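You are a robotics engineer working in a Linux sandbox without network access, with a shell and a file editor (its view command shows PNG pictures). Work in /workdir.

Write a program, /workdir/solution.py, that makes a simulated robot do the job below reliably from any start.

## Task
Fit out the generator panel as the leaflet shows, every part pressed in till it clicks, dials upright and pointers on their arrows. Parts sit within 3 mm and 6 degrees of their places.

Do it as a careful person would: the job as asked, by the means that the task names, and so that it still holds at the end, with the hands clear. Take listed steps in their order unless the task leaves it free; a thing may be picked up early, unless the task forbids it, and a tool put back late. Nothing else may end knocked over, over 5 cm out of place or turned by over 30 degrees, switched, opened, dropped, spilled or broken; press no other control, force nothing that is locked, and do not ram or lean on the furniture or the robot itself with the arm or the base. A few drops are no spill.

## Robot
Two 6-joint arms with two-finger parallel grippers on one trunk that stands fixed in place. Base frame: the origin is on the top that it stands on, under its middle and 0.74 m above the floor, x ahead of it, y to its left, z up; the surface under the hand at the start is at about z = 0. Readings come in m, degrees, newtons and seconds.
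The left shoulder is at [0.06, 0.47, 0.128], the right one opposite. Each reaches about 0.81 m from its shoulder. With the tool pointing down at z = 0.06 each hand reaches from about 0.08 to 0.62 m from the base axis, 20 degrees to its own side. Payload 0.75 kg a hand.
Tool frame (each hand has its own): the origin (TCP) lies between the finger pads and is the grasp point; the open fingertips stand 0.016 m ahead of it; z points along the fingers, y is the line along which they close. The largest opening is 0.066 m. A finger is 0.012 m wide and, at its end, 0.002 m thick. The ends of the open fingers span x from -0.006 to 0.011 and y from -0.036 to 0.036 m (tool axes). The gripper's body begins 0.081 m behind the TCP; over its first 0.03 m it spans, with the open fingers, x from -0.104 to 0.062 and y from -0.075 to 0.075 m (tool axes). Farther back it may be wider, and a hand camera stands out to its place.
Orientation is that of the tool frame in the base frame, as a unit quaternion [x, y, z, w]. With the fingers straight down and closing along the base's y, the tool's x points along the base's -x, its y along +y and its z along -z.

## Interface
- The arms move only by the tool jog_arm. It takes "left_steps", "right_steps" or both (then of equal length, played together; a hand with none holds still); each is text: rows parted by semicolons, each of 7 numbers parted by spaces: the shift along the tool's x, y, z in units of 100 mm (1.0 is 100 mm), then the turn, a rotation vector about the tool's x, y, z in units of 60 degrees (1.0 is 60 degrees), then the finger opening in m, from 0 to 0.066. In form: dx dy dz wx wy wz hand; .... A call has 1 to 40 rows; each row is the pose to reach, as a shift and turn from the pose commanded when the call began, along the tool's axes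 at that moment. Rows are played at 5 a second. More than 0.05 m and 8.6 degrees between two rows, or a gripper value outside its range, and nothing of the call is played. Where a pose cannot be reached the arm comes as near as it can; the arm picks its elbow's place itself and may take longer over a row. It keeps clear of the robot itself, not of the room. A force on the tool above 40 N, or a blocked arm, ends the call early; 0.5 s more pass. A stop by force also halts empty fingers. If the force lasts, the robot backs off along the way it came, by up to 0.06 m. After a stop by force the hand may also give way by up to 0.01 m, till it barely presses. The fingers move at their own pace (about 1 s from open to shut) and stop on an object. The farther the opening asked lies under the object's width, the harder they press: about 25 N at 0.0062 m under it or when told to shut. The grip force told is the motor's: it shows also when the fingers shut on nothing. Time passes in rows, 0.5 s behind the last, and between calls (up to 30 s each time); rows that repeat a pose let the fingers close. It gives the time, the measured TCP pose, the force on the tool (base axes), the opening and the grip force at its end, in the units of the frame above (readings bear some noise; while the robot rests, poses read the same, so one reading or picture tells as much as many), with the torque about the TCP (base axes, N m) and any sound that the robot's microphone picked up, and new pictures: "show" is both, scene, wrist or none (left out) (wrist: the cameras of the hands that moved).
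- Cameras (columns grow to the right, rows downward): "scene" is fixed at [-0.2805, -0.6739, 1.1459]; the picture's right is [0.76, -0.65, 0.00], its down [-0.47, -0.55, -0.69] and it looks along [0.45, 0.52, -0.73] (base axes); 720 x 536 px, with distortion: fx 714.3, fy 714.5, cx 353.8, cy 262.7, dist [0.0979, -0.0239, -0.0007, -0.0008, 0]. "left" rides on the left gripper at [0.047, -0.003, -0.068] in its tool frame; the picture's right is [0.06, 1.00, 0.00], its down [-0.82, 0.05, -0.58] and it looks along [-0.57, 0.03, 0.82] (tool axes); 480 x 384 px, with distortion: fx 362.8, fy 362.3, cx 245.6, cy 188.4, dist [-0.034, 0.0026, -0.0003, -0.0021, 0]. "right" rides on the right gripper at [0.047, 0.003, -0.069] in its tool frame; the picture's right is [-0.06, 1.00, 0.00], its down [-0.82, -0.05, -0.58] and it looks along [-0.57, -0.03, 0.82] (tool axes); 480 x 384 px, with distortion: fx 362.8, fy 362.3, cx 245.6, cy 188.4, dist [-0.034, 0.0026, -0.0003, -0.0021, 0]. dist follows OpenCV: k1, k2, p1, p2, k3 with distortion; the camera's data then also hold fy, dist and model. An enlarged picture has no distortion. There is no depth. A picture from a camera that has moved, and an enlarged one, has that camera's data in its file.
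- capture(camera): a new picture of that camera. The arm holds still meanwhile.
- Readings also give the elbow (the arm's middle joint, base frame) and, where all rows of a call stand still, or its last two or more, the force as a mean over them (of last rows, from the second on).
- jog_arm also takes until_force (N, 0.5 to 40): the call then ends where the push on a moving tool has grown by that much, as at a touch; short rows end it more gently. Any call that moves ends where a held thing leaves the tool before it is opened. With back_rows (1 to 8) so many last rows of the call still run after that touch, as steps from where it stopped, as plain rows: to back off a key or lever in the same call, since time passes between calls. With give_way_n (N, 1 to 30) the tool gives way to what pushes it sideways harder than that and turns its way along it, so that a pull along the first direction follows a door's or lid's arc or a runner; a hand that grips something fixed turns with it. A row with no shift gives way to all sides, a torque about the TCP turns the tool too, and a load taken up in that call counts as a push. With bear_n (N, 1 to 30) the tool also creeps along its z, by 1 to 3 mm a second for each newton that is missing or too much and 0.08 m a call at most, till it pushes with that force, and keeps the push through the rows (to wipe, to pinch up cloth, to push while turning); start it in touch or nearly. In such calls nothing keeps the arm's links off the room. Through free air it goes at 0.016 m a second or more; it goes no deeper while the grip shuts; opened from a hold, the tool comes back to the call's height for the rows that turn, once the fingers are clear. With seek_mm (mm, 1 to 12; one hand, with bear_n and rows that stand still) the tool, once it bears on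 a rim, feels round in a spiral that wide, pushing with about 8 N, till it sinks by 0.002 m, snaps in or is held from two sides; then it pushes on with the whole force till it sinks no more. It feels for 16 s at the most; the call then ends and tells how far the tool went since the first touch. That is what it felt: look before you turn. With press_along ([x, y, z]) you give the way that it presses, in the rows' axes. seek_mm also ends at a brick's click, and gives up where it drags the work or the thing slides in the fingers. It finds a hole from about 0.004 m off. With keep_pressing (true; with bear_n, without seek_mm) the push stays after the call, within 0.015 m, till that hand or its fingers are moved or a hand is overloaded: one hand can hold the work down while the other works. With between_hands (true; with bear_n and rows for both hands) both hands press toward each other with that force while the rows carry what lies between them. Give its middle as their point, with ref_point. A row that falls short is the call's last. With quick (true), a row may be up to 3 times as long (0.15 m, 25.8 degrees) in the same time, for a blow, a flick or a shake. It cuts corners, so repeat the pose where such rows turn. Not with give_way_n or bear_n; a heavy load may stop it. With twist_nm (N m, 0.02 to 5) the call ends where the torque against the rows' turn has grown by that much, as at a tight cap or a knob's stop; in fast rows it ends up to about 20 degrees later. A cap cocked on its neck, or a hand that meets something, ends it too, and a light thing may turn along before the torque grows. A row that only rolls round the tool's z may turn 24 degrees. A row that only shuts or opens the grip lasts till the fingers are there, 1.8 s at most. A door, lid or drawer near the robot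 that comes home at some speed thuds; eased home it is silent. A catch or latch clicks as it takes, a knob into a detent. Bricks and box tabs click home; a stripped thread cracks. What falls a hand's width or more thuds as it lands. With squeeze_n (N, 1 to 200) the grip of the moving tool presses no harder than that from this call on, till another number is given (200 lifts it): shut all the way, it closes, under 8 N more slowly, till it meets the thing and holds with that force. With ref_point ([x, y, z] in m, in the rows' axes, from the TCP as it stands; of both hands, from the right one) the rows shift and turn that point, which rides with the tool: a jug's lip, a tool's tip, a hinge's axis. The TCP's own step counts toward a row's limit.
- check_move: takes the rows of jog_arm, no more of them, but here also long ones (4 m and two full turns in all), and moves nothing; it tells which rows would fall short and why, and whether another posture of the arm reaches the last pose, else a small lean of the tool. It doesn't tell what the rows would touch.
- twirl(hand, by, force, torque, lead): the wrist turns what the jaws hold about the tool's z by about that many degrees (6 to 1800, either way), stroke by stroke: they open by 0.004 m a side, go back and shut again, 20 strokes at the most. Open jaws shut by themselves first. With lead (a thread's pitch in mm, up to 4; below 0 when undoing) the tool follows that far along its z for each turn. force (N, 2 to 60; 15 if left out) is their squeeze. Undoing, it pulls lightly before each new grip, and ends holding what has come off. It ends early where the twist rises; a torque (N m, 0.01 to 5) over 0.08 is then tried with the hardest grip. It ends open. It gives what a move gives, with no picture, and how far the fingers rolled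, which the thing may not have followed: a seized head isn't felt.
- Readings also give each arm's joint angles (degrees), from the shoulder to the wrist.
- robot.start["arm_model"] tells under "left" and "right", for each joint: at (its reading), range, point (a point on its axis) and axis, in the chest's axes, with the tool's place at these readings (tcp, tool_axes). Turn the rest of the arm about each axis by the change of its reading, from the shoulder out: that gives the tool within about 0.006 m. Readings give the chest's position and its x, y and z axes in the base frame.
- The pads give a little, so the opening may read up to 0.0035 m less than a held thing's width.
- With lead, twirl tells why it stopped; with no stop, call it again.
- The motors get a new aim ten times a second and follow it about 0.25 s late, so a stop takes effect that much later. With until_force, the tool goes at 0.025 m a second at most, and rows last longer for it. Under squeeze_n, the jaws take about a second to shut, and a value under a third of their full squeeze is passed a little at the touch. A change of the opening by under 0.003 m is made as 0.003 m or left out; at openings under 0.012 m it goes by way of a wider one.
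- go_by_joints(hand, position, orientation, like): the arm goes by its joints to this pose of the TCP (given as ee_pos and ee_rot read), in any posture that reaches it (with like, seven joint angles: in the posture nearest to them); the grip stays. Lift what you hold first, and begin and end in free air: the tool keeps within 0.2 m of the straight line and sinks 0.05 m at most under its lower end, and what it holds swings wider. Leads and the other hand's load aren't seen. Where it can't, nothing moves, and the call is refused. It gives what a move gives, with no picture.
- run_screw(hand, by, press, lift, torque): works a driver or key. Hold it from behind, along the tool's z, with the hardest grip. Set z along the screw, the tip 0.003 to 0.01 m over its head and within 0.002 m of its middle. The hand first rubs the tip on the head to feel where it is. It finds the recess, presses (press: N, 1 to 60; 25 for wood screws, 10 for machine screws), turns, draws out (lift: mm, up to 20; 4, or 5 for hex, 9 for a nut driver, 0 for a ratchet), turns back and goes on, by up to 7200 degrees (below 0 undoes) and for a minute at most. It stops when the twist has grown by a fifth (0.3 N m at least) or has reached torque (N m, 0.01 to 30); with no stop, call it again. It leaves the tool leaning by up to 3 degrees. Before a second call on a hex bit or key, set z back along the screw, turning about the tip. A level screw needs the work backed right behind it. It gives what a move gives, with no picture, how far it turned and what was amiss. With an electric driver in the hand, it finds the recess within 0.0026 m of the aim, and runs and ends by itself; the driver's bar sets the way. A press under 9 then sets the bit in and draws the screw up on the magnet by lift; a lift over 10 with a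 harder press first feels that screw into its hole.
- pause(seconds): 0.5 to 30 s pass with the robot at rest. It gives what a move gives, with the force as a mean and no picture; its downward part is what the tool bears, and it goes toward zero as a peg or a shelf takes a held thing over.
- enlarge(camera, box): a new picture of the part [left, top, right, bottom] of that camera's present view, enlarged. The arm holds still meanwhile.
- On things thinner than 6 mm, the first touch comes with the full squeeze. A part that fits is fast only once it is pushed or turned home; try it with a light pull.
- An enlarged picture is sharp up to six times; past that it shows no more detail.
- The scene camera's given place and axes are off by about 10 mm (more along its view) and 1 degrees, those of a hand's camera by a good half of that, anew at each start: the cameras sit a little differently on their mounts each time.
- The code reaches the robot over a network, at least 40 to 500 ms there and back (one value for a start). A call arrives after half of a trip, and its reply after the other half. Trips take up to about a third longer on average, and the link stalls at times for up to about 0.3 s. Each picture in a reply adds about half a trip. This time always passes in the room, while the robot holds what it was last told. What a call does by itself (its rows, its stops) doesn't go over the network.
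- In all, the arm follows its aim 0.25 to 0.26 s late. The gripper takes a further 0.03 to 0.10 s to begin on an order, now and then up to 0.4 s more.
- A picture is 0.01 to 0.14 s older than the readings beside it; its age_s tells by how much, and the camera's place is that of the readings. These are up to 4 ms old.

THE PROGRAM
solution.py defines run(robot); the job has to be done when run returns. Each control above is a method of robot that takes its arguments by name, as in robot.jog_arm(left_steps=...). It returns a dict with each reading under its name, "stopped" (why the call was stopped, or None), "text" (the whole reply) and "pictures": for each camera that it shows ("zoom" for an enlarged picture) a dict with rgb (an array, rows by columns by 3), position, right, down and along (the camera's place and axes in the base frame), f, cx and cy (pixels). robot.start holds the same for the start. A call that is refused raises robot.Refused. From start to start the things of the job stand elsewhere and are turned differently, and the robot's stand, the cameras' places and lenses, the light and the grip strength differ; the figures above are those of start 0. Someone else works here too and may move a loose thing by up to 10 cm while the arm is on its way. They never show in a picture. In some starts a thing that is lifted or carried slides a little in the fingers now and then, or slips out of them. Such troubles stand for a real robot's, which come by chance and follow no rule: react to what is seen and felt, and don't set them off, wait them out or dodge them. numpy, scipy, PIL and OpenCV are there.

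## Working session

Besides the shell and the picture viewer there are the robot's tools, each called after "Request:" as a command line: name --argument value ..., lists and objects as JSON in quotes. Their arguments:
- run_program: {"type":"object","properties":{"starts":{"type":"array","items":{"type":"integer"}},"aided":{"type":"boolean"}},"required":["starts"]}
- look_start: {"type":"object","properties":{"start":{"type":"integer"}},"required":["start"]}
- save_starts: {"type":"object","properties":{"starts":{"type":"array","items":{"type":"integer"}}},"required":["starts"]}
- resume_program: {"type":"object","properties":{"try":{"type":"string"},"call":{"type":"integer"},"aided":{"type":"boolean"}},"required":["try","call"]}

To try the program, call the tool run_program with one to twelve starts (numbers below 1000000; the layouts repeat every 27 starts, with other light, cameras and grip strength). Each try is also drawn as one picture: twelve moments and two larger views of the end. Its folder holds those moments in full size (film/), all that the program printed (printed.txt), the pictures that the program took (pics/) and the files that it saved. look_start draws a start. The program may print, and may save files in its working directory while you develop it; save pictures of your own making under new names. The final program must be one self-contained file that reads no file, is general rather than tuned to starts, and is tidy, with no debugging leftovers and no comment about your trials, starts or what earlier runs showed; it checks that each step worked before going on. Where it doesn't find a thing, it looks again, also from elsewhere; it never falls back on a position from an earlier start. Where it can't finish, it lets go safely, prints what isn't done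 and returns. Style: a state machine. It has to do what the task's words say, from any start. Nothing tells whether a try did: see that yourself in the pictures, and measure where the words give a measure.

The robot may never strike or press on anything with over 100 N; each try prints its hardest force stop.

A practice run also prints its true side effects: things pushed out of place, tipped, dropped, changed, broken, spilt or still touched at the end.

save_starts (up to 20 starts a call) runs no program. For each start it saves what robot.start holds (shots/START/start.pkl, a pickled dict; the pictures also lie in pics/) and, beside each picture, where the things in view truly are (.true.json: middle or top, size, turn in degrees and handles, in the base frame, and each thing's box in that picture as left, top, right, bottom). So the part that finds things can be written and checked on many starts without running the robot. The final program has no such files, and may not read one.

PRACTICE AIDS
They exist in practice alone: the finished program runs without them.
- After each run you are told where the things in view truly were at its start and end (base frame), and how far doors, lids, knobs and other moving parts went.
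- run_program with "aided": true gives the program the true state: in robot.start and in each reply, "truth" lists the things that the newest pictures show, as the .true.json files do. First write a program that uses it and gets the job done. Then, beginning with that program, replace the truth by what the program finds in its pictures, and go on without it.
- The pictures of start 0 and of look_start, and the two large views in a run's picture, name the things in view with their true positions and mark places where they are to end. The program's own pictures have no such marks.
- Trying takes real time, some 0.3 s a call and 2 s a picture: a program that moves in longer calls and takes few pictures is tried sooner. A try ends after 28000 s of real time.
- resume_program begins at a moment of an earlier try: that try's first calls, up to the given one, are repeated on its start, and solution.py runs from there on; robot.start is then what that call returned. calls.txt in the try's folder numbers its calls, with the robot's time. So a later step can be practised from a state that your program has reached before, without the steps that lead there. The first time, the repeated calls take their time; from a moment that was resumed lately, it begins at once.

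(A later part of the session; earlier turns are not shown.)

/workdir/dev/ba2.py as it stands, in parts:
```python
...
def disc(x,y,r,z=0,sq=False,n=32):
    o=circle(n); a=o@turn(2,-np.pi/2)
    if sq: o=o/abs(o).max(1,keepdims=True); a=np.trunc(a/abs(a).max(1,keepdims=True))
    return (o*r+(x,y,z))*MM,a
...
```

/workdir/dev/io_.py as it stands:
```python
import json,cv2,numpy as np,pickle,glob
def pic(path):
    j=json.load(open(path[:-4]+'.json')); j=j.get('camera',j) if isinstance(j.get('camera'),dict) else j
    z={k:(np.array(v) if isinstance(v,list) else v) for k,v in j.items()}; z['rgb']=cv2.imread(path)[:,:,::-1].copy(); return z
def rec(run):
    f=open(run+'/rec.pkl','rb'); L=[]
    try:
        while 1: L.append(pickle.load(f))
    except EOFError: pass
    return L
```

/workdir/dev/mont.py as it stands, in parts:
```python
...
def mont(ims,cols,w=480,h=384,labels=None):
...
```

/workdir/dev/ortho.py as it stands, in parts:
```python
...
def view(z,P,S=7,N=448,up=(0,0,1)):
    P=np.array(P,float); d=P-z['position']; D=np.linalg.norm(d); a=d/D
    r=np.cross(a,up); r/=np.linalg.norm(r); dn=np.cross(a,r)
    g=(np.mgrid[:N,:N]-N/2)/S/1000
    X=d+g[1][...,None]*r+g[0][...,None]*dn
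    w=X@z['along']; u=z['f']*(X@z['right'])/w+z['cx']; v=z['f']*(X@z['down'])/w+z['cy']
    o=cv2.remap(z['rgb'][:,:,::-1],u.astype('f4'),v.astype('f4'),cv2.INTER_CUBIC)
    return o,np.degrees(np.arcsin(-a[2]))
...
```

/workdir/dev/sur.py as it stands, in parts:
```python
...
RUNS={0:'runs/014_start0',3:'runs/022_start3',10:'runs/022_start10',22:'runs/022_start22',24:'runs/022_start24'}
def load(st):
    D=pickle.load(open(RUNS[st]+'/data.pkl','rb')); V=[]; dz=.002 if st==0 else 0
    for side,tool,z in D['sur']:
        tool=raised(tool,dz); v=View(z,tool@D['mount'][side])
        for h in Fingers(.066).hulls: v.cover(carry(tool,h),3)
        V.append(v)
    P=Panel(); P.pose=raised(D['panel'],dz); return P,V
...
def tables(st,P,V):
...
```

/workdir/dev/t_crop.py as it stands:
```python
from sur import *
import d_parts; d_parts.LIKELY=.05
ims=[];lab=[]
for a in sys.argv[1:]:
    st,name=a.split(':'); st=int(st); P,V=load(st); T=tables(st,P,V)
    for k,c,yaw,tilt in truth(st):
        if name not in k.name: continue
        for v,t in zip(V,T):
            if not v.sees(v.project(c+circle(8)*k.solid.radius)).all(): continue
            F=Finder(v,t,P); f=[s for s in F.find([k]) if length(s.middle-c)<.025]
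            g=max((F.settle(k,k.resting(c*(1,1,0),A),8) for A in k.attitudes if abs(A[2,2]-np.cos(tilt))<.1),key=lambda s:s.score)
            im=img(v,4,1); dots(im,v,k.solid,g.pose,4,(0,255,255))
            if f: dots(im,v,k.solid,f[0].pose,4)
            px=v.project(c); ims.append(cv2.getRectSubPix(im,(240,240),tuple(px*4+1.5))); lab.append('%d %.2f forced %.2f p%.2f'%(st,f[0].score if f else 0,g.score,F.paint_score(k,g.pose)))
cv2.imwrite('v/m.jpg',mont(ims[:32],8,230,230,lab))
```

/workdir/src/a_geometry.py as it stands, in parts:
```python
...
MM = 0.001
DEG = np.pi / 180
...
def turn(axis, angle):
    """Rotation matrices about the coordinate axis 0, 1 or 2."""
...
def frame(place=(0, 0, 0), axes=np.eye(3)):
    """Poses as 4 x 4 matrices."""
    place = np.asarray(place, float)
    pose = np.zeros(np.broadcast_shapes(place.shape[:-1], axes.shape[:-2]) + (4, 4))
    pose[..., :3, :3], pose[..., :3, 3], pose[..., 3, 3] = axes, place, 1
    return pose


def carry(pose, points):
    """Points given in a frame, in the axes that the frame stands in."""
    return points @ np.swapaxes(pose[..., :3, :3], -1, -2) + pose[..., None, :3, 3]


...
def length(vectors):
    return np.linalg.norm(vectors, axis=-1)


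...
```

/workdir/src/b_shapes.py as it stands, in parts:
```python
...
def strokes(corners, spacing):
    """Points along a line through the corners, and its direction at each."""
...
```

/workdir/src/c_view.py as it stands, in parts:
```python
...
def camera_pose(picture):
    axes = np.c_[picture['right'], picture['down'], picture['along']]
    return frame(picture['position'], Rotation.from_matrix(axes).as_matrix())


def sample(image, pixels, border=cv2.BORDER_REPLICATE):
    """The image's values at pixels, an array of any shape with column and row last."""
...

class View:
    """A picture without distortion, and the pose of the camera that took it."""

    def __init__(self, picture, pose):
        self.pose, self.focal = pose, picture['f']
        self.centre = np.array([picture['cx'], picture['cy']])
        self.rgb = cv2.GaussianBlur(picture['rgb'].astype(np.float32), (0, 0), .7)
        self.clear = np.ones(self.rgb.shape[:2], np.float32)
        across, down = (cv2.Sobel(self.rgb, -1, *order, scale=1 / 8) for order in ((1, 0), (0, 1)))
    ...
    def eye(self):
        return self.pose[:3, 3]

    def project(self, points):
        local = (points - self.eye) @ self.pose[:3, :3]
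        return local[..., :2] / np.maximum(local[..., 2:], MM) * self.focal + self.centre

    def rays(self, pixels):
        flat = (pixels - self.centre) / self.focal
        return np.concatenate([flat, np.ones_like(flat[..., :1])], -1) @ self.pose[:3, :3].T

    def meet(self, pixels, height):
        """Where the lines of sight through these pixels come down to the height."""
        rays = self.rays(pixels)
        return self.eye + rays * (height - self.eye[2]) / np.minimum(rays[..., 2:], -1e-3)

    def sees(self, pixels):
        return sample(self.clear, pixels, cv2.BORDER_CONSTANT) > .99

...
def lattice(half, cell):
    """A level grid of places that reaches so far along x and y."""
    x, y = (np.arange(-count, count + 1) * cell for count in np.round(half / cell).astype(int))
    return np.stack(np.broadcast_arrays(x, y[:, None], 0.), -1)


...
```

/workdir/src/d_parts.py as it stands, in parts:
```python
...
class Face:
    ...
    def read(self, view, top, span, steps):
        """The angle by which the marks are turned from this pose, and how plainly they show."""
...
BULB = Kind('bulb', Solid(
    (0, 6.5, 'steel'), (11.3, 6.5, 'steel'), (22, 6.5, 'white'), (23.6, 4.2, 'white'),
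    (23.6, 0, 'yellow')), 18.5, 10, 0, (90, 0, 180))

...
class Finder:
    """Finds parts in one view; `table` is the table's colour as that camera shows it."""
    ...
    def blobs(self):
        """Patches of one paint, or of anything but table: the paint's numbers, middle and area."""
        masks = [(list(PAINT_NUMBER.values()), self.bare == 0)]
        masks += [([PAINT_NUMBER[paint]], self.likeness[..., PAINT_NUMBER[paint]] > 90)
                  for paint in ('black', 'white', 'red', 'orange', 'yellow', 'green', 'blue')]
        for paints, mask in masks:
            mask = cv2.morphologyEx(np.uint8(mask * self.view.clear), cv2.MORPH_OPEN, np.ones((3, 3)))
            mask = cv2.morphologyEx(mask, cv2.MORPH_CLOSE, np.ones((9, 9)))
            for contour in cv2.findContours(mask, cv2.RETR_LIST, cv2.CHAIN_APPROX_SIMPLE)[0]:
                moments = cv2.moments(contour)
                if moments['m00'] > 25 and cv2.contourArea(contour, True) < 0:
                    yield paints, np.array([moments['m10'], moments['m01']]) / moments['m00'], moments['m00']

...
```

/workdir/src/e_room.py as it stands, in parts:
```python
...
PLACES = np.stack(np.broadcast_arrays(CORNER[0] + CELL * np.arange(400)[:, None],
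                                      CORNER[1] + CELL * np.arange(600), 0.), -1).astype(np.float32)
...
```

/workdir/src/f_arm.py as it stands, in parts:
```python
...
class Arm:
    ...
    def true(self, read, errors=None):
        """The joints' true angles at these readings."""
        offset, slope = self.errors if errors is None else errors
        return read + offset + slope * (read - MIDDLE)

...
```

View /workdir/v/m.jpg

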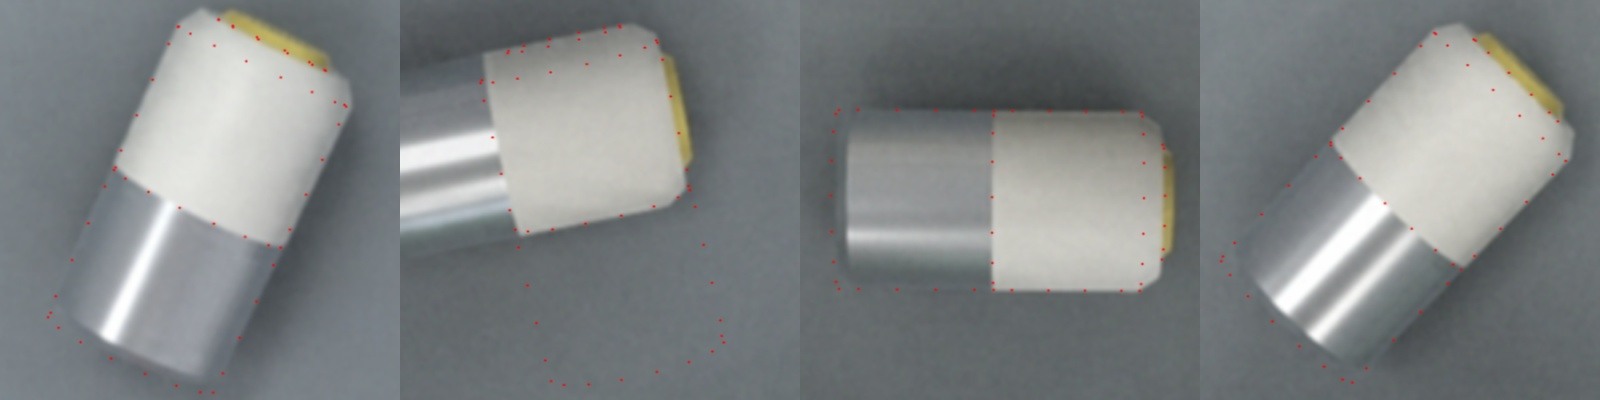

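```bash
cd /workdir && sed -i "s/    (0, 6.5, 'steel'), (11.3, 6.5, 'steel')/    (0, 5.5, 'steel'), (1, 6.5, 'steel'), (11.3, 6.5, 'steel')/; s/(23.6, 0, 'yellow'))/(24, 0, 'yellow'))/" src/d_parts.py && python3 dev/t_crop.py "3:red b" "22:red b" "22:blue b" "22:green b" "24:red b" "24:blue b" "24:green b"
```

```text
(no output)
```

View /workdir/v/m.jpg

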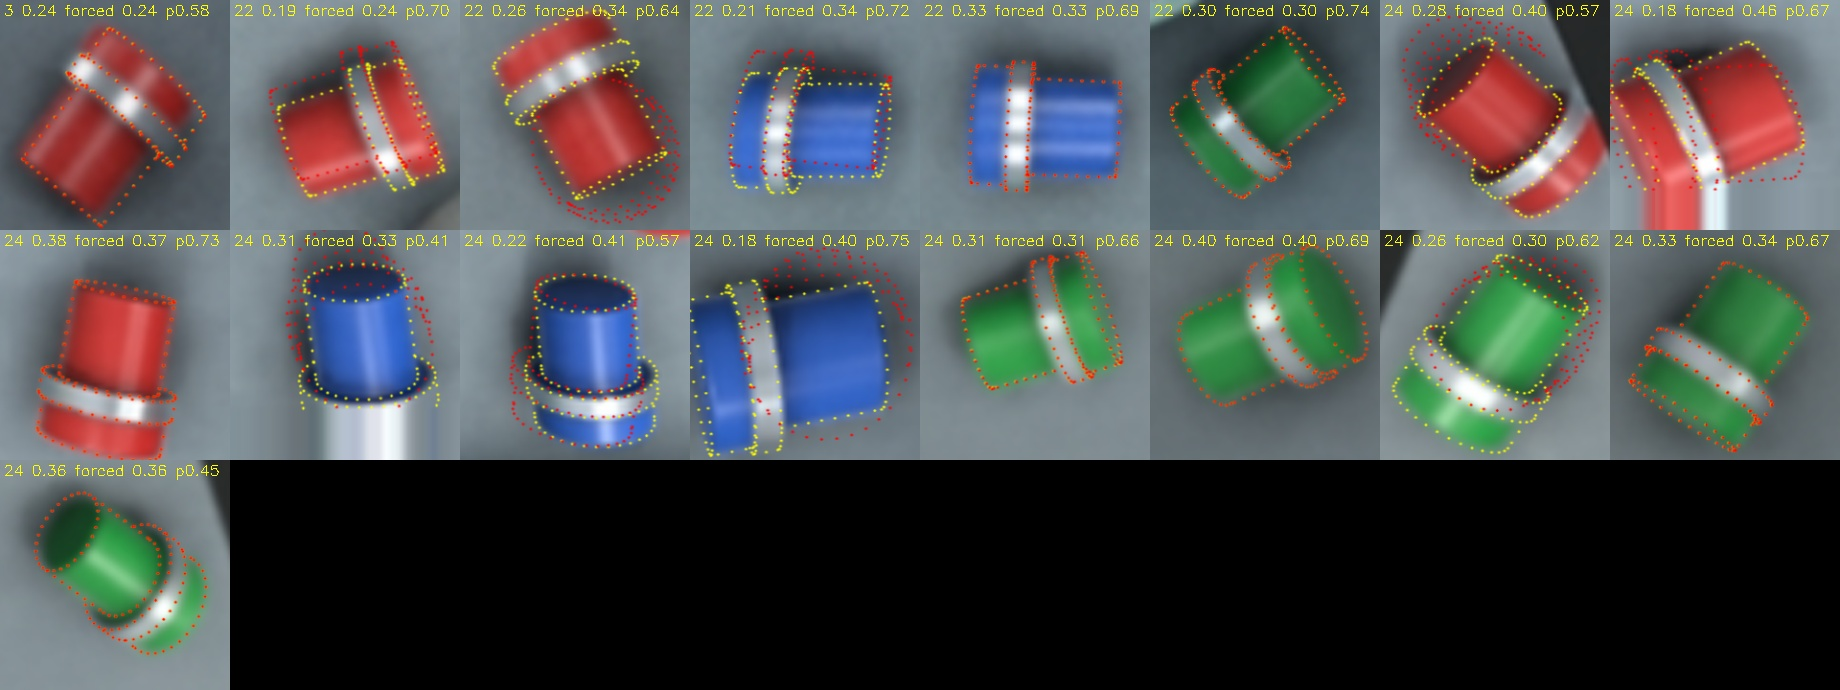

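```bash
cd /workdir && python3 - <<'E'
s=open('src/d_parts.py').read()
s=s.replace('''        for paints, mask in masks:
''','''        bridge = 2 * int(5 * MM * self.view.focal / self.view.eye[2]) + 1
        for paints, mask in masks:
''')
s=s.replace("cv2.MORPH_CLOSE, np.ones((9, 9)))","cv2.MORPH_CLOSE, disc(bridge))")
open('src/d_parts.py','w').write(s)
s=open('src/c_view.py').read()
s=s.replace('''class View:''','''def disc(size):
    return cv2.getStructuringElement(cv2.MORPH_ELLIPSE, (size, size))


class View:''')
open('src/c_view.py','w').write(s)
E
python3 dev/t_det.py 3 22 24 0 | grep -E "start|button|MISS|other|bulb"
cat > dev/t_map.py <<'E'
from sur import *
import time
ims=[]
for st in [int(a) for a in sys.argv[1:]] or RUNS:
    P,V=load(st); T=tables(st,P,V); H=np.full(PLACES.shape[:2],.12,np.float32); paper=np.zeros(H.shape); seen=np.zeros(H.shape); mos=np.zeros(H.shape+(3,)); t0=time.time()
    for v,t in zip(V,T):
        F=Finder(v,t,P); bare=F.bare.copy()
        for z in np.arange(0,.12,.008):
            px=v.project(PLACES+(0,0,z)); m=sample(bare,px,cv2.BORDER_CONSTANT)>0; H[m]=np.minimum(H[m],z)
        px=v.project(PLACES); s=v.sees(px); seen+=s; mos+=s[...,None]*sample(v.rgb/t*100,px)
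    im=cv2.applyColorMap((H/.12*255).astype('u1'),cv2.COLORMAP_JET); im[seen==0]=0; m2=(mos/np.maximum(seen,1)[...,None]).clip(0,255).astype('u1')[...,::-1]
    ims+=[im[::-1,::-1][20:-20,30:-60],m2[::-1,::-1][20:-20,30:-60]]
cv2.imwrite('v/m.jpg',mont(ims,4,510,360))
E
python3 dev/t_map.py 3 10 22 24
```

```text
start 3 0.93 s a view [ 92. 102. 109.] [ 82.  93. 100.]
  mushroom button 0.69   0 1.2mm 55 69 57 
  bulb            0.31  90 2.9mm 31 0 | rival buzzer 0.17
  bulb            0.34  90 3.1mm 34 31 25 | rival buzzer 0.16
  bulb            0.39  90 1.9mm 39 22 | rival black knob 0.18
  bulb            0.29  90 3.9mm 29 25 
  green lens      0.56   0 2.0mm 48 56 | rival green button 0.49
  blue button     0.42  83 2.0mm 42 30 
  green button    0.49  83 1.3mm 34 49 11 | rival green lens 0.21
  red button      0.24  83 4.3mm 24 
  other: [('black knob', 0.58, 0, [349, 356, 9]), ('grey knob', 0.49, 0, [506, -197, 8]), ('buzzer', 0.32, 0, [506, -196, 16]), ('yellow button', 0.31, 82, [113, 331, 14]), ('bulb', 0.26, 89, [505, -311, 6]), ('buzzer', 0.26, 0, [359, 353, 16]), ('bulb', 0.23, 90, [520, -290, 6]), ('buzzer', 0.23, 0, [472, -119, 16]), ('black knob', 0.22, 179, [471, -119, 9]), ('red lens', 0.21, 0, [247, -349, 14])]
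start 22 1.02 s a view [123. 137. 144.] [ 95. 112. 121.]
  mushroom button 0.65   0 4.0mm 65 59 57 
  bulb            0.33  90 2.2mm 33 31 | rival black knob 0.14
  bulb            0.29  90 4.8mm 29 28 | rival black knob 0.19
  bulb            0.34  90 1.6mm 29 18 34 34 31 | rival buzzer 0.25
  bulb            0.31  90 2.8mm 31 28 | rival buzzer 0.19
  green lens      0.47   0 1.8mm 42 45 47 | rival green button 0.42
  red lens        0.63   0 2.3mm 59 63 62 52 | rival red button 0.53
  blue button     0.34  83 3.6mm 21 34 
  green button    0.29  83 2.4mm 29 | rival green lens 0.14
  red button      MISSED 24 0 | rival red lens 0.21
  other: [('black knob', 0.58, 0, [277, 411, 8]), ('grey knob', 0.48, 0, [347, -226, 8]), ('yellow button', 0.44, 83, [406, 439, 13]), ('buzzer', 0.32, 0, [282, 408, 16]), ('buzzer', 0.28, 0, [354, -227, 16]), ('red button', 0.26, 0, [70, -60, 16]), ('red lens', 0.25, 0, [241, -348, 14]), ('bulb', 0.25, 89, [503, -259, 6]), ('buzzer', 0.24, 0, [282, 111, 68]), ('bulb', 0.23, 89, [232, -404, 6]), ('red button', 0.22, 0, [240, -347, 16]), ('black knob', 0.21, 0, [281, 163, 60])]
start 24 1.15 s a view [135. 150. 157.] [125. 135. 139.]
  mushroom button 0.63   0 5.3mm 63 62 60 
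  bulb            0.33  90 4.4mm 33 16 27 | rival black knob 0.19
  bulb            0.40  90 4.1mm 30 24 40 | rival black knob 0.15
  bulb            0.29  90 5.2mm 28 0 29 | rival black knob 0.22
  bulb            0.34  90 5.2mm 18 34 30 17 | rival buzzer 0.20
  green lens      0.60   0 3.4mm 49 60 | rival green button 0.47
  red lens        0.58   0 4.1mm 57 58 56 | rival red button 0.37
  blue button     0.40  83 4.7mm 33 23 40 
  green button    0.40  83 4.0mm 31 40 25 34 36 | rival green lens 0.22
  red button      0.40  83 3.7mm 40 17 24 | rival red lens 0.14
  other: [('black knob', 0.58, 0, [364, 287, 8]), ('grey knob', 0.4, 0, [287, -74, 8]), ('red lens', 0.38, 0, [159, -88, 14]), ('buzzer', 0.33, 0, [364, 281, 16]), ('yellow button', 0.33, 82, [145, 290, 14]), ('buzzer', 0.32, 0, [291, -82, 16]), ('mushroom button', 0.27, 0, [236, -285, 23]), ('mushroom button', 0.26, 0, [402, -198, 24]), ('red button', 0.24, 0, [237, -345, 16]), ('red lens', 0.23, 0, [240, -347, 14]), ('buzzer', 0.22, 0, [311, 354, 16]), ('buzzer', 0.21, 0, [126, 114, 68])]
start 0 1.04 s a view [110. 119. 126.] [ 98. 107. 109.]
  mushroom button 0.75   0 5.8mm 61 75 69 | rival red lens 0.11
  bulb            0.32  90 3.4mm 32 | rival black knob 0.12
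  bulb            0.35  90 3.1mm 35 29 26 34 | rival black knob 0.18
  bulb            0.33  90 4.2mm 33 33 | rival black knob 0.15
  bulb            0.20  90 5.7mm 19 | rival buzzer 0.11
  green lens      0.52   0 6.4mm 50 52 50 | rival green button 0.46
  blue button     0.37  83 4.3mm 20 37 23 | rival black knob 0.22
  green button    0.37  83 6.2mm 37 31 37 | rival green lens 0.15
  red button      0.40  83 5.5mm 34 37 40 33 | rival red lens 0.19
  other: [('black knob', 0.6, 0, [339, 374, 9]), ('grey knob', 0.48, 0, [620, -169, 8]), ('yellow button', 0.39, 82, [404, 500, 14]), ('bulb', 0.25, 90, [509, -256, 6]), ('buzzer', 0.24, 179, [340, 376, 16]), ('buzzer', 0.24, 0, [610, -172, 16]), ('white lens', 0.23, 0, [421, -120, 14]), ('bulb', 0.22, 90, [495, -255, 6]), ('bulb', 0.21, 90, [493, -209, 6])]
```

View /workdir/v/m.jpg

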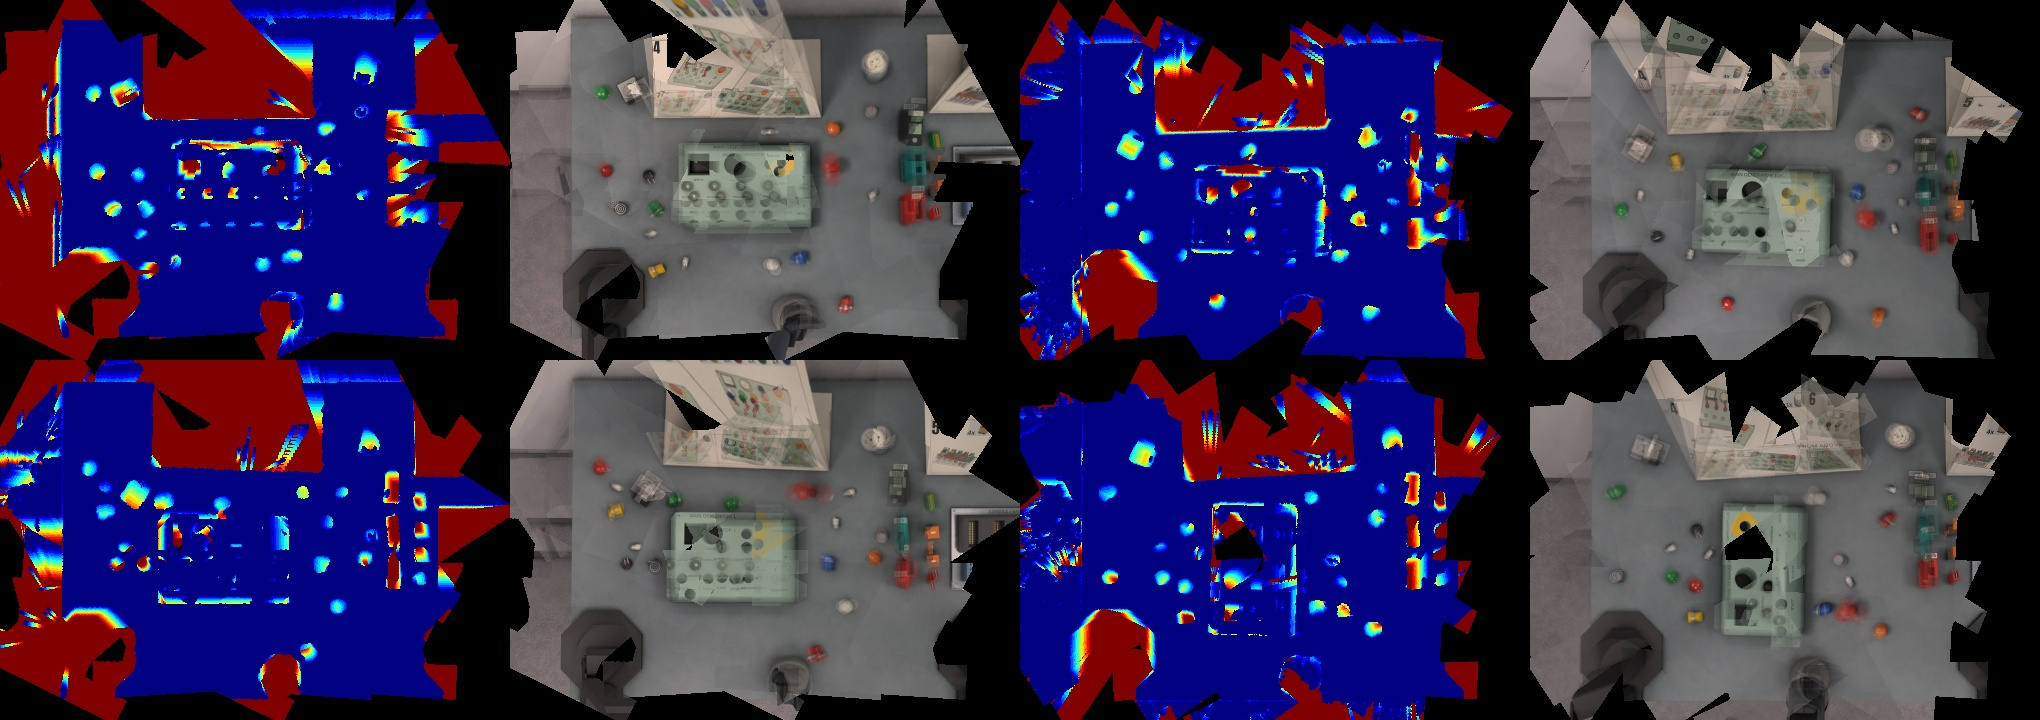

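```bash
cd /workdir && cat > dev/t_a.py <<'E'
from sur import *
ims=[]
for st in range(27):
    z=pic(f'shots/{st}/pics/000_scene.png'); K=np.array([[z['f'] if 'f' in z else z['fx'],0,z['cx']],[0,z['fy'],z['cy']],[0,0,1]]); z['f']=K[0,0]
    z['rgb']=cv2.undistort(z['rgb'],K,np.array(z['dist'])); v=View(z,camera_pose(z))
    class B:
        def __init__(s,w,h): c=np.array([[0,-w/2,0],[0,w/2,0],[0,w/2,h],[0,-w/2,h],[0,-w/2,0]]); s.e=strokes(c,.006); s.c=c
        def edges(s,e): return s.e
    if st==0:
        br=v.meet(np.array([447,295.]),0); r=v.rays(np.array([538,165.])); t=v.eye+r*(br[1]-v.eye[1])/r[1]; print('foot',br,'top',t,'slope',t[2]/(t[0]-br[0]),'len',length(t-br))
        r=v.rays(np.array([362,78.])); print('top left',v.eye+r*(t[2]-v.eye[2])/r[2])
    P=json.load(open(f'shots/{st}/pics/000_scene.true.json'))['things'][0]
    top=sample(v.rgb,v.project(PLACES[40:380,130:560])).astype('u1')[::-1,::-1,::-1].copy(); ims.append(top)
cv2.imwrite('v/m.jpg',mont(ims,7,280,222,list(range(27))))
E
python3 dev/t_a.py
```

```text
foot [ 0.52 -0.05  0.  ] top [ 0.75 -0.05  0.23] slope 0.9696686270275826 len 0.32627878360729967
top left [0.69 0.42 0.23]
```

View /workdir/v/m.jpg

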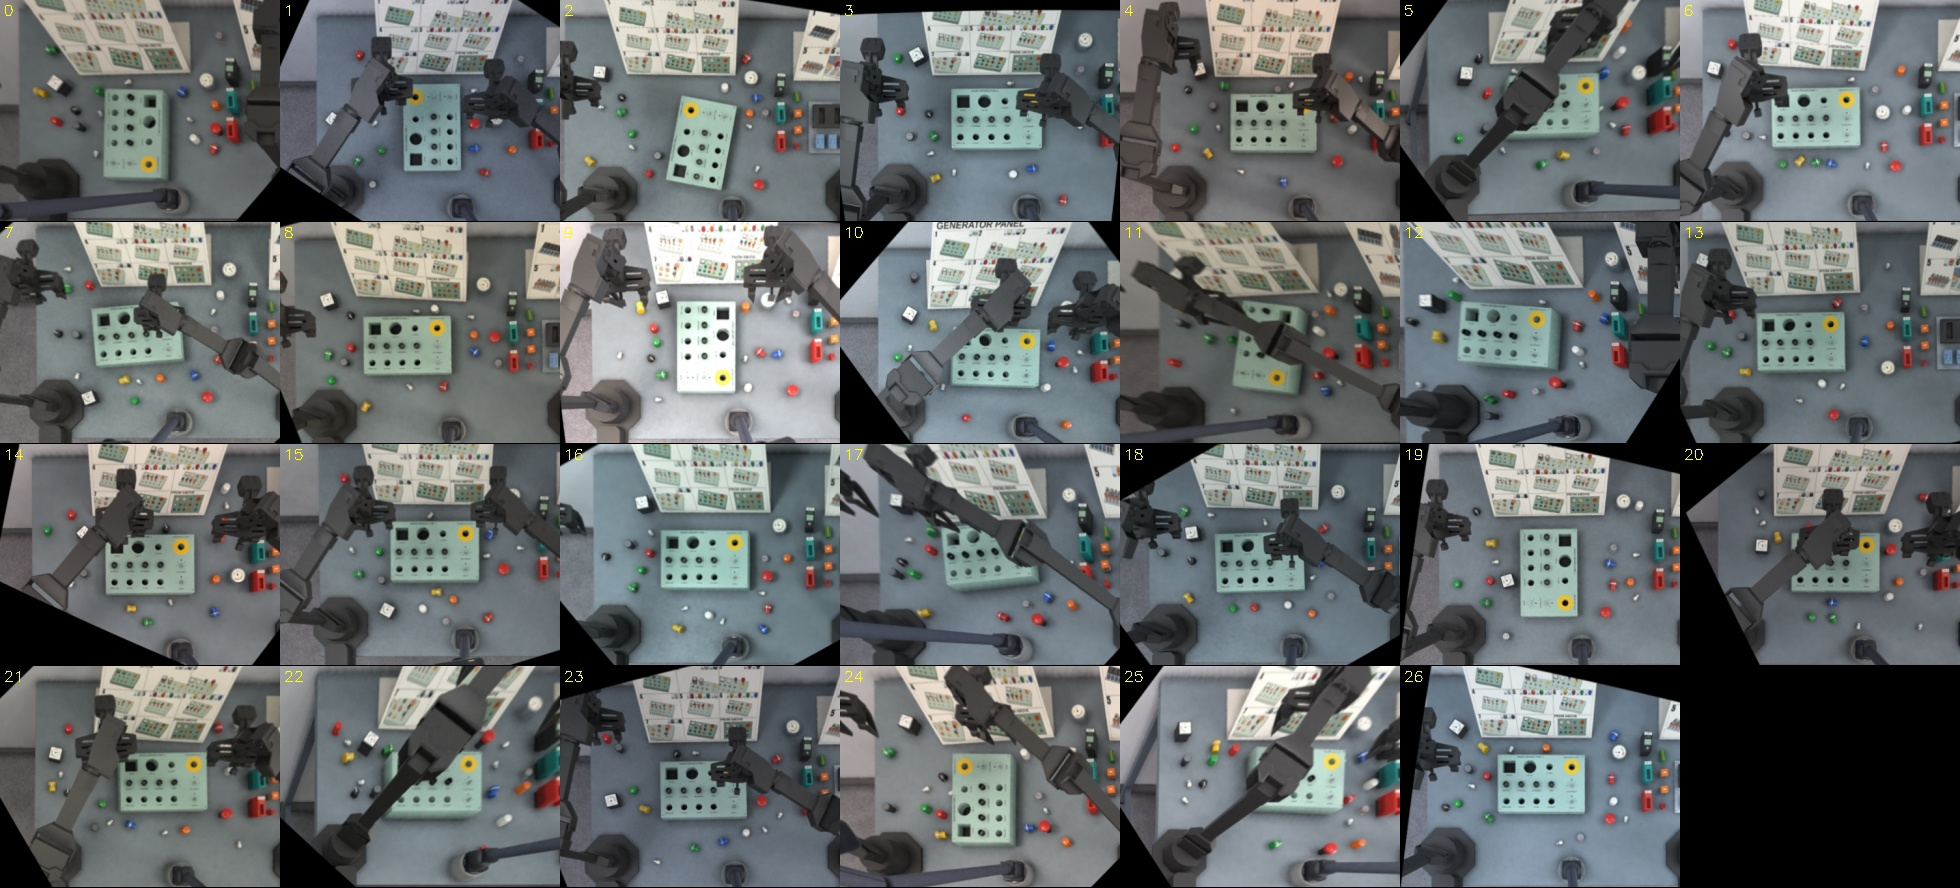

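```bash
cd /workdir && cat > dev/t_a.py <<'E'
from sur import *
from scipy.optimize import minimize
ims=[]
for st,foot,yc in ((22,.5,.19),(10,.525,.19),(24,.505,.12)):
    P,V=load(st); g=lattice(np.array([.07,.15]),.003)+(.09,0,0)
    def pose(p): return frame((p[0],yc,0),turn(2,p[1]*DEG)@turn(1,-p[2]*DEG))
    def cost(p,blur=1.5):
        pts=carry(pose(p),g); A=[];M=[]
        for v in V:
            px=v.project(pts); m=v.sees(px)
            if m.mean()>.15: a=sample(v.rgb,px).mean(-1); a=cv2.GaussianBlur(a,(0,0),blur)-cv2.GaussianBlur(a,(0,0),blur*4); A.append(a); M.append(cv2.erode(m.astype('u1'),np.ones((7,7)))>0)
        s=w=0
        for i in range(len(A)):
            for j in range(i):
                m=M[i]&M[j]
                if m.sum()>200: s+=np.corrcoef(A[i][m],A[j][m])[0,1]*m.sum(); w+=m.sum()
        return -s/max(w,1)
    p=min(([f,y,l] for f in foot+np.arange(-2,3)*.012 for y in (-4,0,4) for l in range(40,80,5)),key=cost)
    r=minimize(lambda x:cost(p+x*(.01,3,4)),np.zeros(3),method='Nelder-Mead',options=dict(initial_simplex=np.r_[np.zeros((1,3)),np.eye(3)],maxfev=100)); p=p+r.x*(.01,3,4); print(st,p*(1000,1,1),r.fun)
    z=pic(f'shots/{st}/pics/000_scene.png'); z['f']=z.get('f',z.get('fx')); v=View(z,camera_pose(z))
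    ims.append(sample(v.rgb,v.project(carry(pose(p),lattice(np.array([.2,.3]),.001)+(.2,0,0)))).astype('u1').transpose(1,0,2)[::-1,::-1,::-1].copy())
cv2.imwrite('v/m.jpg',mont(ims,3,601,401))
E
python3 dev/t_a.py
```

```text
22 [519.87  -2.46  62.11] -0.9915470543055497
10 [556.11   7.96  48.18] -0.6471186903137747
24 [479.73   0.    53.1 ] -0.9071377657621967
```

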